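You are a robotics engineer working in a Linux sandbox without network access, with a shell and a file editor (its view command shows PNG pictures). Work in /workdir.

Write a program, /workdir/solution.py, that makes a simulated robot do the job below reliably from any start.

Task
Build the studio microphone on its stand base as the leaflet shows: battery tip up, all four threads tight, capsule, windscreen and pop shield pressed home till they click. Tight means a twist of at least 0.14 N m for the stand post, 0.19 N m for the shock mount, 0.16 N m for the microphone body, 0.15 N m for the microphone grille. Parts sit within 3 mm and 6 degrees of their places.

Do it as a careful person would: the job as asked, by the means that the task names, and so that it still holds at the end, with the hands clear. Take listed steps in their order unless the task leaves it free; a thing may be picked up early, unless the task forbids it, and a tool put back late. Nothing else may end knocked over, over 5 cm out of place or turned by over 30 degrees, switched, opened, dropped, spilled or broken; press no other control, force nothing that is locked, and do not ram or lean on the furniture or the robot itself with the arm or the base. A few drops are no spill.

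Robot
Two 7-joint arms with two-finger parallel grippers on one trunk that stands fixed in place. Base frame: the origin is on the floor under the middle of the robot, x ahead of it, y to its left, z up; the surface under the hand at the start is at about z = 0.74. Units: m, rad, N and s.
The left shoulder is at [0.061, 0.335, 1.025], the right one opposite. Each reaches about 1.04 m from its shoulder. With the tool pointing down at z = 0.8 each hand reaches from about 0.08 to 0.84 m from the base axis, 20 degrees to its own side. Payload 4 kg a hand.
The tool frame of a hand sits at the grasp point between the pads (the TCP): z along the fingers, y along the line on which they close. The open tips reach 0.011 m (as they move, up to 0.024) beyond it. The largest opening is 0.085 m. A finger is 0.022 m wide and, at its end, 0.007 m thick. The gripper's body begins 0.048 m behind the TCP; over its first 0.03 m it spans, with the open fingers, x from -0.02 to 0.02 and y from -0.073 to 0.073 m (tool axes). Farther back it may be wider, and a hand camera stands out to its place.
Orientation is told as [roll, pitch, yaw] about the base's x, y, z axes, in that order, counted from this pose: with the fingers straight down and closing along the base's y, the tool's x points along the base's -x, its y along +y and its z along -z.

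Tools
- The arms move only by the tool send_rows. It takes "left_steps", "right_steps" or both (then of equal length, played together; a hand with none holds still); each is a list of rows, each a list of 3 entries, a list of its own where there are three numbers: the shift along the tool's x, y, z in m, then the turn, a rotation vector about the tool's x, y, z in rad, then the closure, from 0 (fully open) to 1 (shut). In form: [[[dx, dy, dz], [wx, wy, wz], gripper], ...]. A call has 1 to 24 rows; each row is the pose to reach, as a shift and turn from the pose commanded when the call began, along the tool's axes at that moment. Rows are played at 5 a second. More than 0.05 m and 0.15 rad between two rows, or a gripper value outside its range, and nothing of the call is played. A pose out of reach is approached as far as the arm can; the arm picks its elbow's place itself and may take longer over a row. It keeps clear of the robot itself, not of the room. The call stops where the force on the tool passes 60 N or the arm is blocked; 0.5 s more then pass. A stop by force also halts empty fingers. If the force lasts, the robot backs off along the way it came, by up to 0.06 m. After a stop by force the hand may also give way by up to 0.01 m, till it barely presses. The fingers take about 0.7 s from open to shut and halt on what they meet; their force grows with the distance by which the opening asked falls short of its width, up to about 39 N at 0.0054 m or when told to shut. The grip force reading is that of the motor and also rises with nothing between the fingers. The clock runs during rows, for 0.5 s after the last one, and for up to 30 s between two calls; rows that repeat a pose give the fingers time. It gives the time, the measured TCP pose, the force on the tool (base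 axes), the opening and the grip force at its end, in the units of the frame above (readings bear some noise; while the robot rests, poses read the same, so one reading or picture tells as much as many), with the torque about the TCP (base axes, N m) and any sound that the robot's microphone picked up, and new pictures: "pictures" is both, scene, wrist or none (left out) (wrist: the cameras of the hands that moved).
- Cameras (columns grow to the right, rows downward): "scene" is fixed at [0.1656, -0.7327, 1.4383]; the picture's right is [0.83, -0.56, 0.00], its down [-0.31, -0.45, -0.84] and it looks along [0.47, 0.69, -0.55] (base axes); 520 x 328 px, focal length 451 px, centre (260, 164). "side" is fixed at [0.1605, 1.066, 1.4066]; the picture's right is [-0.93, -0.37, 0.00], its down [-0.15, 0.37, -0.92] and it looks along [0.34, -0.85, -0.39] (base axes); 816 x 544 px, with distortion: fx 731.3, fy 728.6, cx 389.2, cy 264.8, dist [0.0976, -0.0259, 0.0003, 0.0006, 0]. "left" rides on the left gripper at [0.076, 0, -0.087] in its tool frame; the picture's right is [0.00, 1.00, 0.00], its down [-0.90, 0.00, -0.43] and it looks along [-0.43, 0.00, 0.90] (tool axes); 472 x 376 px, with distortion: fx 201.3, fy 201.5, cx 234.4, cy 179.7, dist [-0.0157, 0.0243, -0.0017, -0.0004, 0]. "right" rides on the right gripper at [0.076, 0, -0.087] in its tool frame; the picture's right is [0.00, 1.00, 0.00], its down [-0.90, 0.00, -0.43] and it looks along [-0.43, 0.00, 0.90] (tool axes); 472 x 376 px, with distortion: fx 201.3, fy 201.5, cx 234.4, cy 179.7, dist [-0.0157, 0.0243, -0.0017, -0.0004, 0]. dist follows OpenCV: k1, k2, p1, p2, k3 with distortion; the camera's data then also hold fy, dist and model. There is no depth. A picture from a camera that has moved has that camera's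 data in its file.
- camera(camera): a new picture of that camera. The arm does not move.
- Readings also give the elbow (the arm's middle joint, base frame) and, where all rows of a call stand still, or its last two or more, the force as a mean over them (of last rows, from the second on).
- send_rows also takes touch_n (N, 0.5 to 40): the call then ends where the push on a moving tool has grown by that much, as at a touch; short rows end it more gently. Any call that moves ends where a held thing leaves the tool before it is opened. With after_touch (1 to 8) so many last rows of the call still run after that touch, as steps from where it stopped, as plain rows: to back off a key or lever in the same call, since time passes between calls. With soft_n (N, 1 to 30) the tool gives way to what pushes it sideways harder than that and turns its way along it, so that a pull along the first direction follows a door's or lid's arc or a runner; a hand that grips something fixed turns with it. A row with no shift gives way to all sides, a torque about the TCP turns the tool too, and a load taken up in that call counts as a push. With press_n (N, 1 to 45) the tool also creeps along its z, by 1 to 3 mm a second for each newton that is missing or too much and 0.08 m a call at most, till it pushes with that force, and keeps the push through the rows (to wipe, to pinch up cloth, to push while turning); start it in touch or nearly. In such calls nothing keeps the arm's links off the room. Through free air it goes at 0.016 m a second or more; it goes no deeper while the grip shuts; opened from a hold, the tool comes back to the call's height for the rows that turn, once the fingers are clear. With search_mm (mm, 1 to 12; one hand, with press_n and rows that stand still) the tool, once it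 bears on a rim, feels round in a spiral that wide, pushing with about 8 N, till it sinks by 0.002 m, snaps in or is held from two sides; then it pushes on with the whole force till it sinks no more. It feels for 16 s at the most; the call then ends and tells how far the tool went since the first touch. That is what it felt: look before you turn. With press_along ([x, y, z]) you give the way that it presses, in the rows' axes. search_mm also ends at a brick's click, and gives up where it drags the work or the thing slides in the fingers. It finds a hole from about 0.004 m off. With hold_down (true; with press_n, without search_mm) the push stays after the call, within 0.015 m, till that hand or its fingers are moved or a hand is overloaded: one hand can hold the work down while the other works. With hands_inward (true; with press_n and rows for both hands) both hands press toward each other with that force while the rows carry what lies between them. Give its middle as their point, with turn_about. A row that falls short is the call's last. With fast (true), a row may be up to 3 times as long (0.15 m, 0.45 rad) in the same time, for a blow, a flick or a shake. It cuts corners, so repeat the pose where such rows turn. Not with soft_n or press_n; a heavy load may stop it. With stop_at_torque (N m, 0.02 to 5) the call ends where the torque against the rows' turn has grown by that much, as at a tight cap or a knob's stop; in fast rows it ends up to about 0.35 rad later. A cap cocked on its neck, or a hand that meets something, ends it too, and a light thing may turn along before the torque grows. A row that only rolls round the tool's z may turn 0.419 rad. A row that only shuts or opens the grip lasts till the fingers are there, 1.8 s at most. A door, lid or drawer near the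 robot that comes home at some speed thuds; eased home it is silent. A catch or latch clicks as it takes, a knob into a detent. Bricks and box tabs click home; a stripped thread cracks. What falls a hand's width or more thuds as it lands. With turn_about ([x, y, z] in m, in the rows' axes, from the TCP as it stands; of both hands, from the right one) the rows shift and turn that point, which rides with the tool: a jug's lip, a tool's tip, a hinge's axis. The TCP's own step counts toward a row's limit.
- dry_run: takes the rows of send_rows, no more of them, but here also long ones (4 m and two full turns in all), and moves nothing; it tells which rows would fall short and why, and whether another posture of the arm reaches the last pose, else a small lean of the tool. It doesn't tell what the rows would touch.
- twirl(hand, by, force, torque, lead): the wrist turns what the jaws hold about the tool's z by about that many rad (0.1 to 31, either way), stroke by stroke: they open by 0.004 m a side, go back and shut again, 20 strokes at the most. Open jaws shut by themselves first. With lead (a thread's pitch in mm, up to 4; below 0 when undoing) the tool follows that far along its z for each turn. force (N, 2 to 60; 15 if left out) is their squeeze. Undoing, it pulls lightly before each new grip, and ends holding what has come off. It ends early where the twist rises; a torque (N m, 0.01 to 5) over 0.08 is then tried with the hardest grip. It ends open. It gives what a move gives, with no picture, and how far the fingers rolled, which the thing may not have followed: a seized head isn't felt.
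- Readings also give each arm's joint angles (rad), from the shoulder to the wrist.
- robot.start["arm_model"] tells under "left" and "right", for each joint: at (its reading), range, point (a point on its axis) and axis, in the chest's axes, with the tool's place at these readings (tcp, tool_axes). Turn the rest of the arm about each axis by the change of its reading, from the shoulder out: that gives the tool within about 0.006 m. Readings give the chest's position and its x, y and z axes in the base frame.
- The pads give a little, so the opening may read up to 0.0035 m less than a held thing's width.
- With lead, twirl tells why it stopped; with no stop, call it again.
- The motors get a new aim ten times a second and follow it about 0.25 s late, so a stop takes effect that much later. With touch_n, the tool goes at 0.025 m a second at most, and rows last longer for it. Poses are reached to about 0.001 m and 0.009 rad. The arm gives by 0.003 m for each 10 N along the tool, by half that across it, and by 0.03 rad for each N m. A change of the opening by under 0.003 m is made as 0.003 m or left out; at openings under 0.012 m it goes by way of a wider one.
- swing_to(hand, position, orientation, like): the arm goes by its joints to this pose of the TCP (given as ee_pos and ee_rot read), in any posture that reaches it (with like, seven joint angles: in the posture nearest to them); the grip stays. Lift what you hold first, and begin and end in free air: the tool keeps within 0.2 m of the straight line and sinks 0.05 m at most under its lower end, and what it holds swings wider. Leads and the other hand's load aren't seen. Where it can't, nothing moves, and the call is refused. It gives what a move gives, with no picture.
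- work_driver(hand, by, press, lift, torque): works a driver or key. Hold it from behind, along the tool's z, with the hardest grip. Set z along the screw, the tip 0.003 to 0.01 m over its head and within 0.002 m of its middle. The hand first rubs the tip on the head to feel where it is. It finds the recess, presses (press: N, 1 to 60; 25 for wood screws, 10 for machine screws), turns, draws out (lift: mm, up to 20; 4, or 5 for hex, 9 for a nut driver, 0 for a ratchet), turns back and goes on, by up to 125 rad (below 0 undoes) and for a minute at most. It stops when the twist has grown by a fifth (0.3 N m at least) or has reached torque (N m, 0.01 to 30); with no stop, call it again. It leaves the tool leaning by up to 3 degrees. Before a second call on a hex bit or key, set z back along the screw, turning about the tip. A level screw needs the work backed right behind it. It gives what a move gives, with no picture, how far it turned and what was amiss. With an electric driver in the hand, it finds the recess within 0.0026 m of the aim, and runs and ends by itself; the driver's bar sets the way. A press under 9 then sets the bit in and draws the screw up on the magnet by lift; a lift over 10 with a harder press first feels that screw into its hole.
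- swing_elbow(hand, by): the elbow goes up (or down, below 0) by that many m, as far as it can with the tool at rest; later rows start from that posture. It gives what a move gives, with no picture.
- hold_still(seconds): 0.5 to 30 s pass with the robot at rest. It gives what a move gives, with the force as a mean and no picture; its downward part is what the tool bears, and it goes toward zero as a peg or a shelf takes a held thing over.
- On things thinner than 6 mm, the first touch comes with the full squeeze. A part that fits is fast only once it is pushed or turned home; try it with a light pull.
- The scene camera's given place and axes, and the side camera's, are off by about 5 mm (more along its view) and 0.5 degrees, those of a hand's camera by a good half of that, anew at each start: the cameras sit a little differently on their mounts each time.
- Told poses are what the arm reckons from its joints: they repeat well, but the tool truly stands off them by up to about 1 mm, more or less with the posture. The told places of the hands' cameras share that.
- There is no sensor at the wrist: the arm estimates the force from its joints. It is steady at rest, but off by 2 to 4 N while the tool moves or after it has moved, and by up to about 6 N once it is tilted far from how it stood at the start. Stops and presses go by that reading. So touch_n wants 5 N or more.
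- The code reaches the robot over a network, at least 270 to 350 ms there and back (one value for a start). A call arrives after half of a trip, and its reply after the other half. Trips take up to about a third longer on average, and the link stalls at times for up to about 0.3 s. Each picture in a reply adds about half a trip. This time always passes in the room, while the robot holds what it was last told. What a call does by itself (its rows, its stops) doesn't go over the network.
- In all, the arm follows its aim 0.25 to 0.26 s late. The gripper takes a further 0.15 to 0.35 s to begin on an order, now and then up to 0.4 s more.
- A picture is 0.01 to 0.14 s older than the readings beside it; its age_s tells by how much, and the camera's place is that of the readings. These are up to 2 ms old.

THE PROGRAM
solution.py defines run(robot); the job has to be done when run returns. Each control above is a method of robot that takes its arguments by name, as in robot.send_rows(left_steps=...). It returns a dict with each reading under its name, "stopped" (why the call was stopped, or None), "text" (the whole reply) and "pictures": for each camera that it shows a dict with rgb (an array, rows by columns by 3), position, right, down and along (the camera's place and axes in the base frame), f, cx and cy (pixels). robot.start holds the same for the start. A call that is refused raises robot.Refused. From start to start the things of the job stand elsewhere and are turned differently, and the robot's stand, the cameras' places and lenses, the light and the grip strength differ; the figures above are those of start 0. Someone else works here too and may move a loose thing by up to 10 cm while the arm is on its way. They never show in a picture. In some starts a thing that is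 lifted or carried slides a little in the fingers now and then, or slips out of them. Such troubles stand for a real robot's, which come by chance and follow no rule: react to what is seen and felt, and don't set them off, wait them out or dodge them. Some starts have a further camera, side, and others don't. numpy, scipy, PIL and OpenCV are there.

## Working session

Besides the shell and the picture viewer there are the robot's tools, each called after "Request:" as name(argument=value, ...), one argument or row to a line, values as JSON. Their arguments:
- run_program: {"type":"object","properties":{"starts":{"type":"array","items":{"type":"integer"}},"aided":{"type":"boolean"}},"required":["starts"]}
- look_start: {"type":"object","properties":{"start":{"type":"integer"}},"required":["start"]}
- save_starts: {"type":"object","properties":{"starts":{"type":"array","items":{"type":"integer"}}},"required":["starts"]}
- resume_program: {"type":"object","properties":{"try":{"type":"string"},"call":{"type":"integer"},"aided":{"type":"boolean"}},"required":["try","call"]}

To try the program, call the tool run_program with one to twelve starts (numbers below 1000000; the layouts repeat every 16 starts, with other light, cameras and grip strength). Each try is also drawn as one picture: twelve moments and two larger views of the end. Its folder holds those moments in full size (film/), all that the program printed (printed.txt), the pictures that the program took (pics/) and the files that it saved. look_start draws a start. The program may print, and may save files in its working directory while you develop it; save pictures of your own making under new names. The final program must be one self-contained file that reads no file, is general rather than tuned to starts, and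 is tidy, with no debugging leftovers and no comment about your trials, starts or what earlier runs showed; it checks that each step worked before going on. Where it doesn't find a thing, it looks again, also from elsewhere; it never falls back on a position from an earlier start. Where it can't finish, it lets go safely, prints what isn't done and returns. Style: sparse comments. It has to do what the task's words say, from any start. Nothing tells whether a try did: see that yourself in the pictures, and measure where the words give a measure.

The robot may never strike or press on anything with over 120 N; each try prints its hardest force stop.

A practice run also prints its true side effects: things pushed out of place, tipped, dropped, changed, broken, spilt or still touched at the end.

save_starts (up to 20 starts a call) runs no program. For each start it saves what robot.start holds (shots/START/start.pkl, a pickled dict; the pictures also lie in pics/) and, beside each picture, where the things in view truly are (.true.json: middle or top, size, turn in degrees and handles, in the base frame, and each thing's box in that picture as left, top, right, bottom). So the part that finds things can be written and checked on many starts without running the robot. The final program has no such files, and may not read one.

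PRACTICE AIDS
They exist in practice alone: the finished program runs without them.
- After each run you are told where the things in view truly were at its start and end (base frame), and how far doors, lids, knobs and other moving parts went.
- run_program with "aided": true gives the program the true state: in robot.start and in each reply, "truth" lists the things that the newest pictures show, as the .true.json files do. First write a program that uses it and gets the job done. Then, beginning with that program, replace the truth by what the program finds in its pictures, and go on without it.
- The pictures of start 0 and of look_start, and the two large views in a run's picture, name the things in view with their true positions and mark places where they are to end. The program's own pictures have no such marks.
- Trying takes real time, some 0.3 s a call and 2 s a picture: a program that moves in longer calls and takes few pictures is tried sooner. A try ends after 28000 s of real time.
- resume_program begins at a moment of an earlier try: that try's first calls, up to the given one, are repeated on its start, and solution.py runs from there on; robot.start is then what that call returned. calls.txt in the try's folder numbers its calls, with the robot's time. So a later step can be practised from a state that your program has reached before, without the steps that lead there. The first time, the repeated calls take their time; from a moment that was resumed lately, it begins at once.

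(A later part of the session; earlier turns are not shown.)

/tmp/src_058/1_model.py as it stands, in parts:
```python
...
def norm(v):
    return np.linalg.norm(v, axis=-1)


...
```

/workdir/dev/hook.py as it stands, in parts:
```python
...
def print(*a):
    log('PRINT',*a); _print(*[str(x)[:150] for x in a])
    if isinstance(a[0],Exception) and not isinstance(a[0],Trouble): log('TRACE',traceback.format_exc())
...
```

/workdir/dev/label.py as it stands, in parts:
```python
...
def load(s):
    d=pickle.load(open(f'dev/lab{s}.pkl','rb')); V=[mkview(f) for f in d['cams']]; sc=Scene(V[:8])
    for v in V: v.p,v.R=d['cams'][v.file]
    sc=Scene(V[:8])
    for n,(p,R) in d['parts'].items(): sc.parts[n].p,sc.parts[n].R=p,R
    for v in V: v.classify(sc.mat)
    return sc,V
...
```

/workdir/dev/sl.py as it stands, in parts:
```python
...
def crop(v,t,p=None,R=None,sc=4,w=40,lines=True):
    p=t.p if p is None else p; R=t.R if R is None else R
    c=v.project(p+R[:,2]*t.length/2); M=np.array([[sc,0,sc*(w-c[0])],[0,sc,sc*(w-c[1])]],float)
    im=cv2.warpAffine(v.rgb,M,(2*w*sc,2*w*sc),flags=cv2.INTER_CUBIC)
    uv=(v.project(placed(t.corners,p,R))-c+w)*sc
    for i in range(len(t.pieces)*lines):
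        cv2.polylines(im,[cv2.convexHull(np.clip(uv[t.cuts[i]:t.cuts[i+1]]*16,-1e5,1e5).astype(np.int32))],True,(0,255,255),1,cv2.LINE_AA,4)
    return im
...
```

View /workdir/runs/058_start304/film.png

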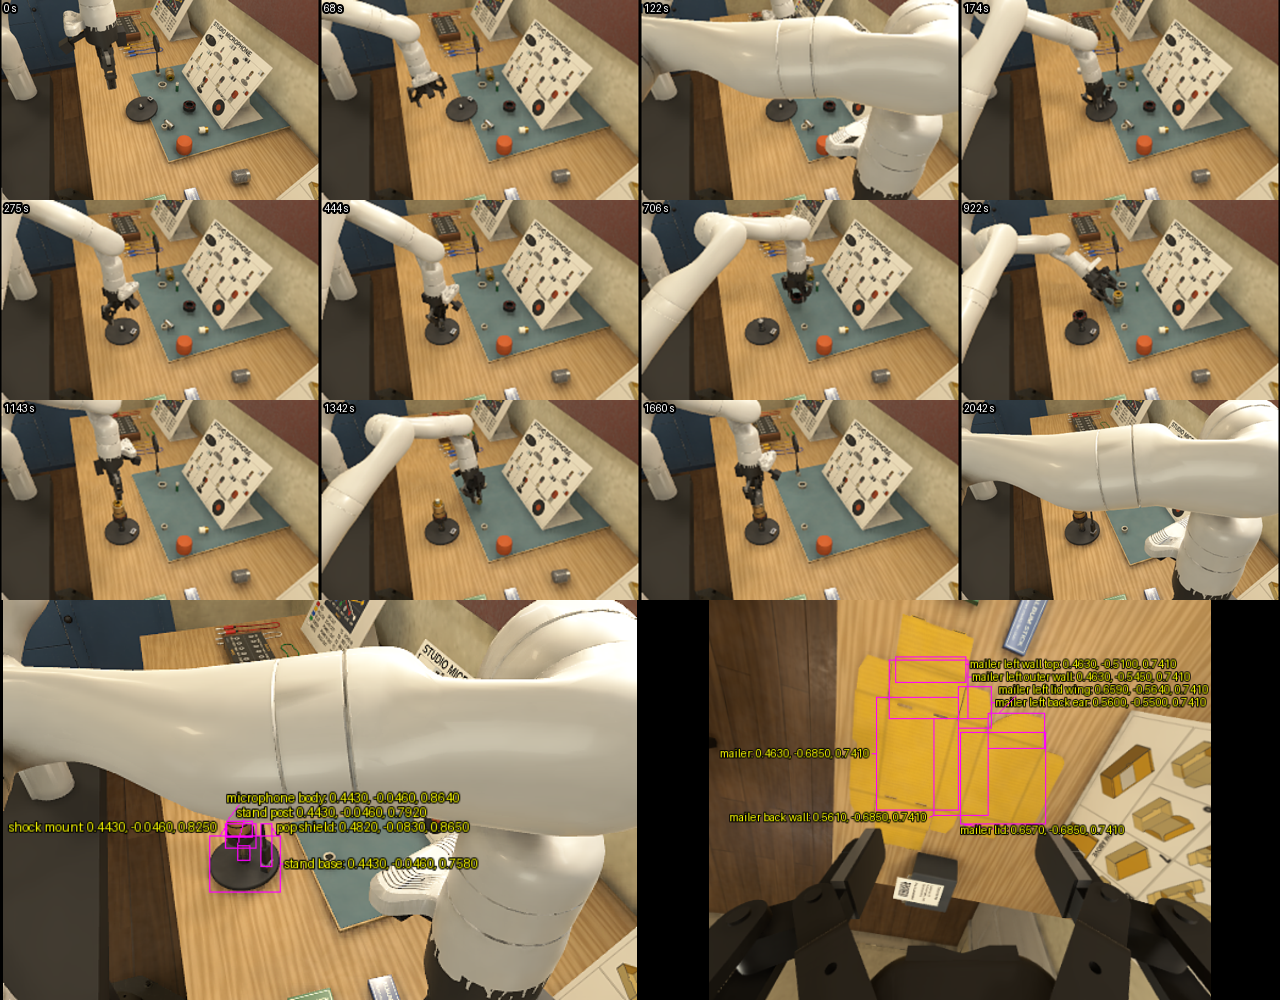

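```bash
cd /workdir; ls runs/058_start304 runs/058_start304/film; ls runs/058_start304/pics | head -80 | tr '\n' ' '; sed -n 1,130p runs/058_start304/calls.txt | cut -c1-60 | awk '{printf "%s | ", $0} END {print ""}' | cut -c1-5000
```

```text
runs/058_start304:
calls.txt
film
film.png
pics
printed.txt
solution.py

runs/058_start304/film:
00_0s.png
01_68s.png
02_122s.png
03_174s.png
04_275s.png
05_444s.png
06_706s.png
07_922s.png
08_1143s.png
09_1342s.png
10_1660s.png
11_2042s.png
000_left.json 000_left.png 000_right.json 000_right.png 000_scene.json 000_scene.png 000_side.json 000_side.png 005_left.json 005_left.png 009_left.json 009_left.png 012_left.json 012_left.png 014_left.json 014_left.png 018_right.json 018_right.png 022_right.json 022_right.png 025_right.json 025_right.png 027_right.json 027_right.png 033_right.json 033_right.png 036_right.json 036_right.png 045_right.json 045_right.png 060_left.json 060_left.png 062_left.json 062_left.png 065_left.json 065_left.png 067_left.json 067_left.png 071_right.json 071_right.png 075_right.json 075_right.png 077_right.json 077_right.png 080_right.json 080_right.png 083_right.json 083_right.png 085_right.json 085_right.png 093_right.json 093_right.png 108_left.json 108_left.png 111_left.json 111_left.png 114_left.json 114_left.png 116_left.json 116_left.png 121_left.json 121_left.png 124_left.json 124_left.png 127_right.json 127_right.png 130_right.json 130_right.png 133_right.json 133_right.png 136_right.json 136_right.png 140_right.json 140_right.png 142_right.json 142_right.png 145_right.json 145_right.png 149_right.json 149_right.png 1 4.4 s send_rows | 2 7.0 s send_rows | 3 8.8 s swing_elbow | 4 9.1 s camera | 5 12.6 s send_rows | 6 14.3 s swing_elbow | 7 14.6 s camera | 8 17.6 s send_rows | 9 18.0 s camera | 10 21.0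 s send_rows | 11 21.4 s camera | 12 25.2 s send_rows | 13 29.3 s send_rows | 14 29.6 s camera | 15 33.0 s send_rows | 16 34.8 s swing_elbow | 17 35.1 s camera | 18 38.1 s send_rows | 19 38.4 s camera | 20 41.4 s send_rows | 21 41.8 s camera | 22 62.1 s send_rows | 23 67.8 s send_rows | 24 69.6 s swing_elbow | 25 70.0 s camera | 26 73.2 s send_rows | 27 73.5 s camera | 28 76.4 s send_rows | 29 78.1 s send_rows | 30 79.3 s send_rows | 31 80.5 s send_rows | 32 81.7 s send_rows | 33 85.7 s send_rows | 34 86.0 s camera | 35 87.9 s send_rows | 36 90.5 s send_rows | 37 93.1 s send_rows | 38 94.4 s send_rows | 39 96.7 s send_rows | 40 98.5 s send_rows | 41 100.5 s send_rows | 42 106.3 s send_rows | 43 110.7 s send_rows | 44 114.7 s send_rows | 45 115.0 s camera | 46 118.6 s send_rows | 47 119.0 s camera | 48 122.2 s send_rows | 49 122.6 s camera | 50 125.9 s send_rows | 51 126.2 s camera | 52 130.1 s send_rows | 53 134.2 s send_rows | 54 134.6 s camera | 55 138.1 s send_rows | 56 140.0 s swing_elbow | 57 140.4 s camera | 58 143.5 s send_rows | 59 143.9 s camera | 60 147.2 s send_rows | 61 147.5 s camera | 62 155.2 s send_rows | 63 155.5 s camera | 64 158.8 s send_rows | 65 159.1 s camera | 66 162.1 s send_rows | 67 163.9 s send_rows | 68 165.1 s send_rows | 69 166.3 s send_rows | 70 167.6 s send_rows | 71 171.5 s send_rows | 72 171.8 s camera | 73 173.7 s send_rows | 74 176.3 s send_rows | 75 181.2 s send_rows | 76 184.4 s send_rows | 77 185.9 s send_rows | 78 188.1 s send_rows | 79 189.9 s send_rows | 80 191.5 s send_rows | 81 196.4 s send_rows | 82 202.1 s send_rows | 83 205.3 s send_rows | 84 205.6 s camera | 85 208.4 s send_rows | 86 208.8 s camera | 87 214.8 s send_rows | 88 216.1 s send_rows | 89 216.4 s camera | 90 219.2 s send_rows | 91 219.5 s camera | 92 225.5 s send_rows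 | 93 226.7 s send_rows | 94 228.7 s swing_elbow | 95 229.0 s camera | 96 231.7 s send_rows | 97 232.1 s camera | 98 238.9 s send_rows | 99 243.9 s send_rows | 100 244.2 s camera | 101 247.0 s send_rows | 102 247.4 s camera | 103 253.3 s send_rows | 104 254.6 s send_rows | 105 254.9 s camera | 106 257.7 s send_rows | 107 258.0 s camera | 108 264.0 s send_rows | 109 265.2 s send_rows | 110 267.4 s swing_elbow | 111 267.8 s camera | 112 270.6 s send_rows | 113 270.9 s camera | 114 274.9 s send_rows | 115 275.2 s camera | 116 281.2 s send_rows | 117 284.4 s send_rows | 118 286.2 s swing_elbow | 119 286.6 s camera | 120 293.7 s send_rows | 121 294.0 s camera | 122 297.8 s send_rows | 123 298.2 s camera | 124 301.9 s send_rows | 125 303.4 s send_rows | 126 304.6 s send_rows | 127 305.8 s send_rows | 128 307.0 s send_rows | 129 310.9 s send_rows | 130 311.2 s camera | 
```

```bash
cd /workdir; cat runs/058_start304/pics/036_right.json | head -c 900; echo; cat > dev/tipup.py <<'E'
"""tipup.py run : wrist crops of the tower after the battery went in, and of the finished top"""
import sys,glob,json,numpy as np,cv2
from PIL import Image,ImageDraw
tiles=[]
for d in sorted(glob.glob(f'/workdir/runs/{sys.argv[1]}_start*')):
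    L=[]
    for f in sorted(glob.glob(d+'/pics/*_right.json'),key=lambda f:int(f.split('/')[-1].split('_')[0])):
        j=json.load(open(f)); j=j.get('camera',j) if isinstance(j.get('camera',j),dict) else j
        p,r,dn,al=(np.array(j[k]) for k in('position','right','down','along'))
        x=-.9026*dn-.4305*al; z=-.4305*dn+.9026*al
        L.append((f,p-.076*x+.087*z,z,p,r,dn,al,j))
    pairs=[(a,b) for a,b in zip(L,L[1:]) if np.linalg.norm(a[1]-b[1])<.008 and a[2][2]<-.99 and a[4]@b[4]<-.9]
    hs=[round(a[1][2],3) for a,b in pairs]; print(d[-8:],hs)
    a,b=[pr for pr in pairs if abs(pr[0][1][2]-float(sys.argv[2]))<.003][-1]
    f,t,z,p,r,dn,al,j=b; q=np.r_[(a[1]+b[1])[:2]/2,.91]-p
    u=j['cx']+j['f']*(q@r)/(q@al); v=j['cy']+j['f']*(q@dn)/(q@al)
    im=Image.open(f[:-5]+'.png').crop((int(u)-32,int(v)-32,int(u)+32,int(v)+32)).resize((256,256),Image.BICUBIC)
    ImageDraw.Draw(im).text((3,3),d.split('_')[-1],fill=(255,255,0)); tiles.append(np.array(im)[...,:3])
while len(tiles)%4: tiles.append(tiles[0]*0)
Image.fromarray(np.vstack([np.hstack(tiles[i:i+4]) for i in range(0,len(tiles),4)])).save('/tmp/tip.png')
E
python3 dev/tipup.py 058 0.977 2>&1 | tail -15
```

```text
{"position": [0.5298, -0.0321, 0.9429], "right": [-0.9804, -0.1389, -0.14], "down": [-0.186, 0.8868, 0.4231], "along": [0.0654, 0.4408, -0.8953], "f": 201.3, "cx": 234.4, "cy": 179.7, "fy": 201.5, "dist": [-0.0157, 0.0243, -0.0017, -0.0004, 0], "model": "radial", "age_s": 0.052}
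start300 [np.float64(0.837), np.float64(0.877), np.float64(0.902), np.float64(0.963), np.float64(0.977), np.float64(0.997), np.float64(1.011), np.float64(1.021)]
start301 [np.float64(0.836), np.float64(0.877), np.float64(0.902), np.float64(0.963), np.float64(0.977), np.float64(0.998), np.float64(1.011), np.float64(1.021)]
start302 [np.float64(0.836), np.float64(0.878), np.float64(0.902), np.float64(0.962), np.float64(0.977), np.float64(0.997), np.float64(1.011), np.float64(1.021)]
start303 [np.float64(0.836), np.float64(0.878), np.float64(0.902), np.float64(0.963), np.float64(0.977), np.float64(0.997), np.float64(1.01), np.float64(1.021)]
start304 [np.float64(0.836), np.float64(0.878), np.float64(0.902), np.float64(0.963), np.float64(0.976), np.float64(0.997), np.float64(1.011), np.float64(1.022)]
start305 [np.float64(0.836), np.float64(0.878), np.float64(0.903), np.float64(0.963), np.float64(0.977), np.float64(0.997), np.float64(0.996), np.float64(1.011), np.float64(1.021)]
start306 [np.float64(0.835), np.float64(0.878), np.float64(0.902), np.float64(0.902), np.float64(0.963), np.float64(0.977), np.float64(0.997), np.float64(1.011), np.float64(1.021)]
start307 [np.float64(0.836), np.float64(0.878), np.float64(0.902), np.float64(0.962), np.float64(0.977), np.float64(0.997), np.float64(1.011), np.float64(1.022)]
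start308 [np.float64(0.836), np.float64(0.878), np.float64(0.902), np.float64(0.962), np.float64(0.977), np.float64(0.997), np.float64(1.012), np.float64(1.021)]
start309 [np.float64(0.836), np.float64(0.878), np.float64(0.902), np.float64(0.962), np.float64(0.977), np.float64(0.997), np.float64(1.01), np.float64(1.021)]
start310 [np.float64(0.836), np.float64(0.878), np.float64(0.902), np.float64(0.963), np.float64(0.976), np.float64(0.997), np.float64(1.011), np.float64(1.021)]
start311 [np.float64(0.836), np.float64(0.878), np.float64(0.902), np.float64(0.962), np.float64(0.977), np.float64(0.997), np.float64(1.011), np.float64(1.021)]
```

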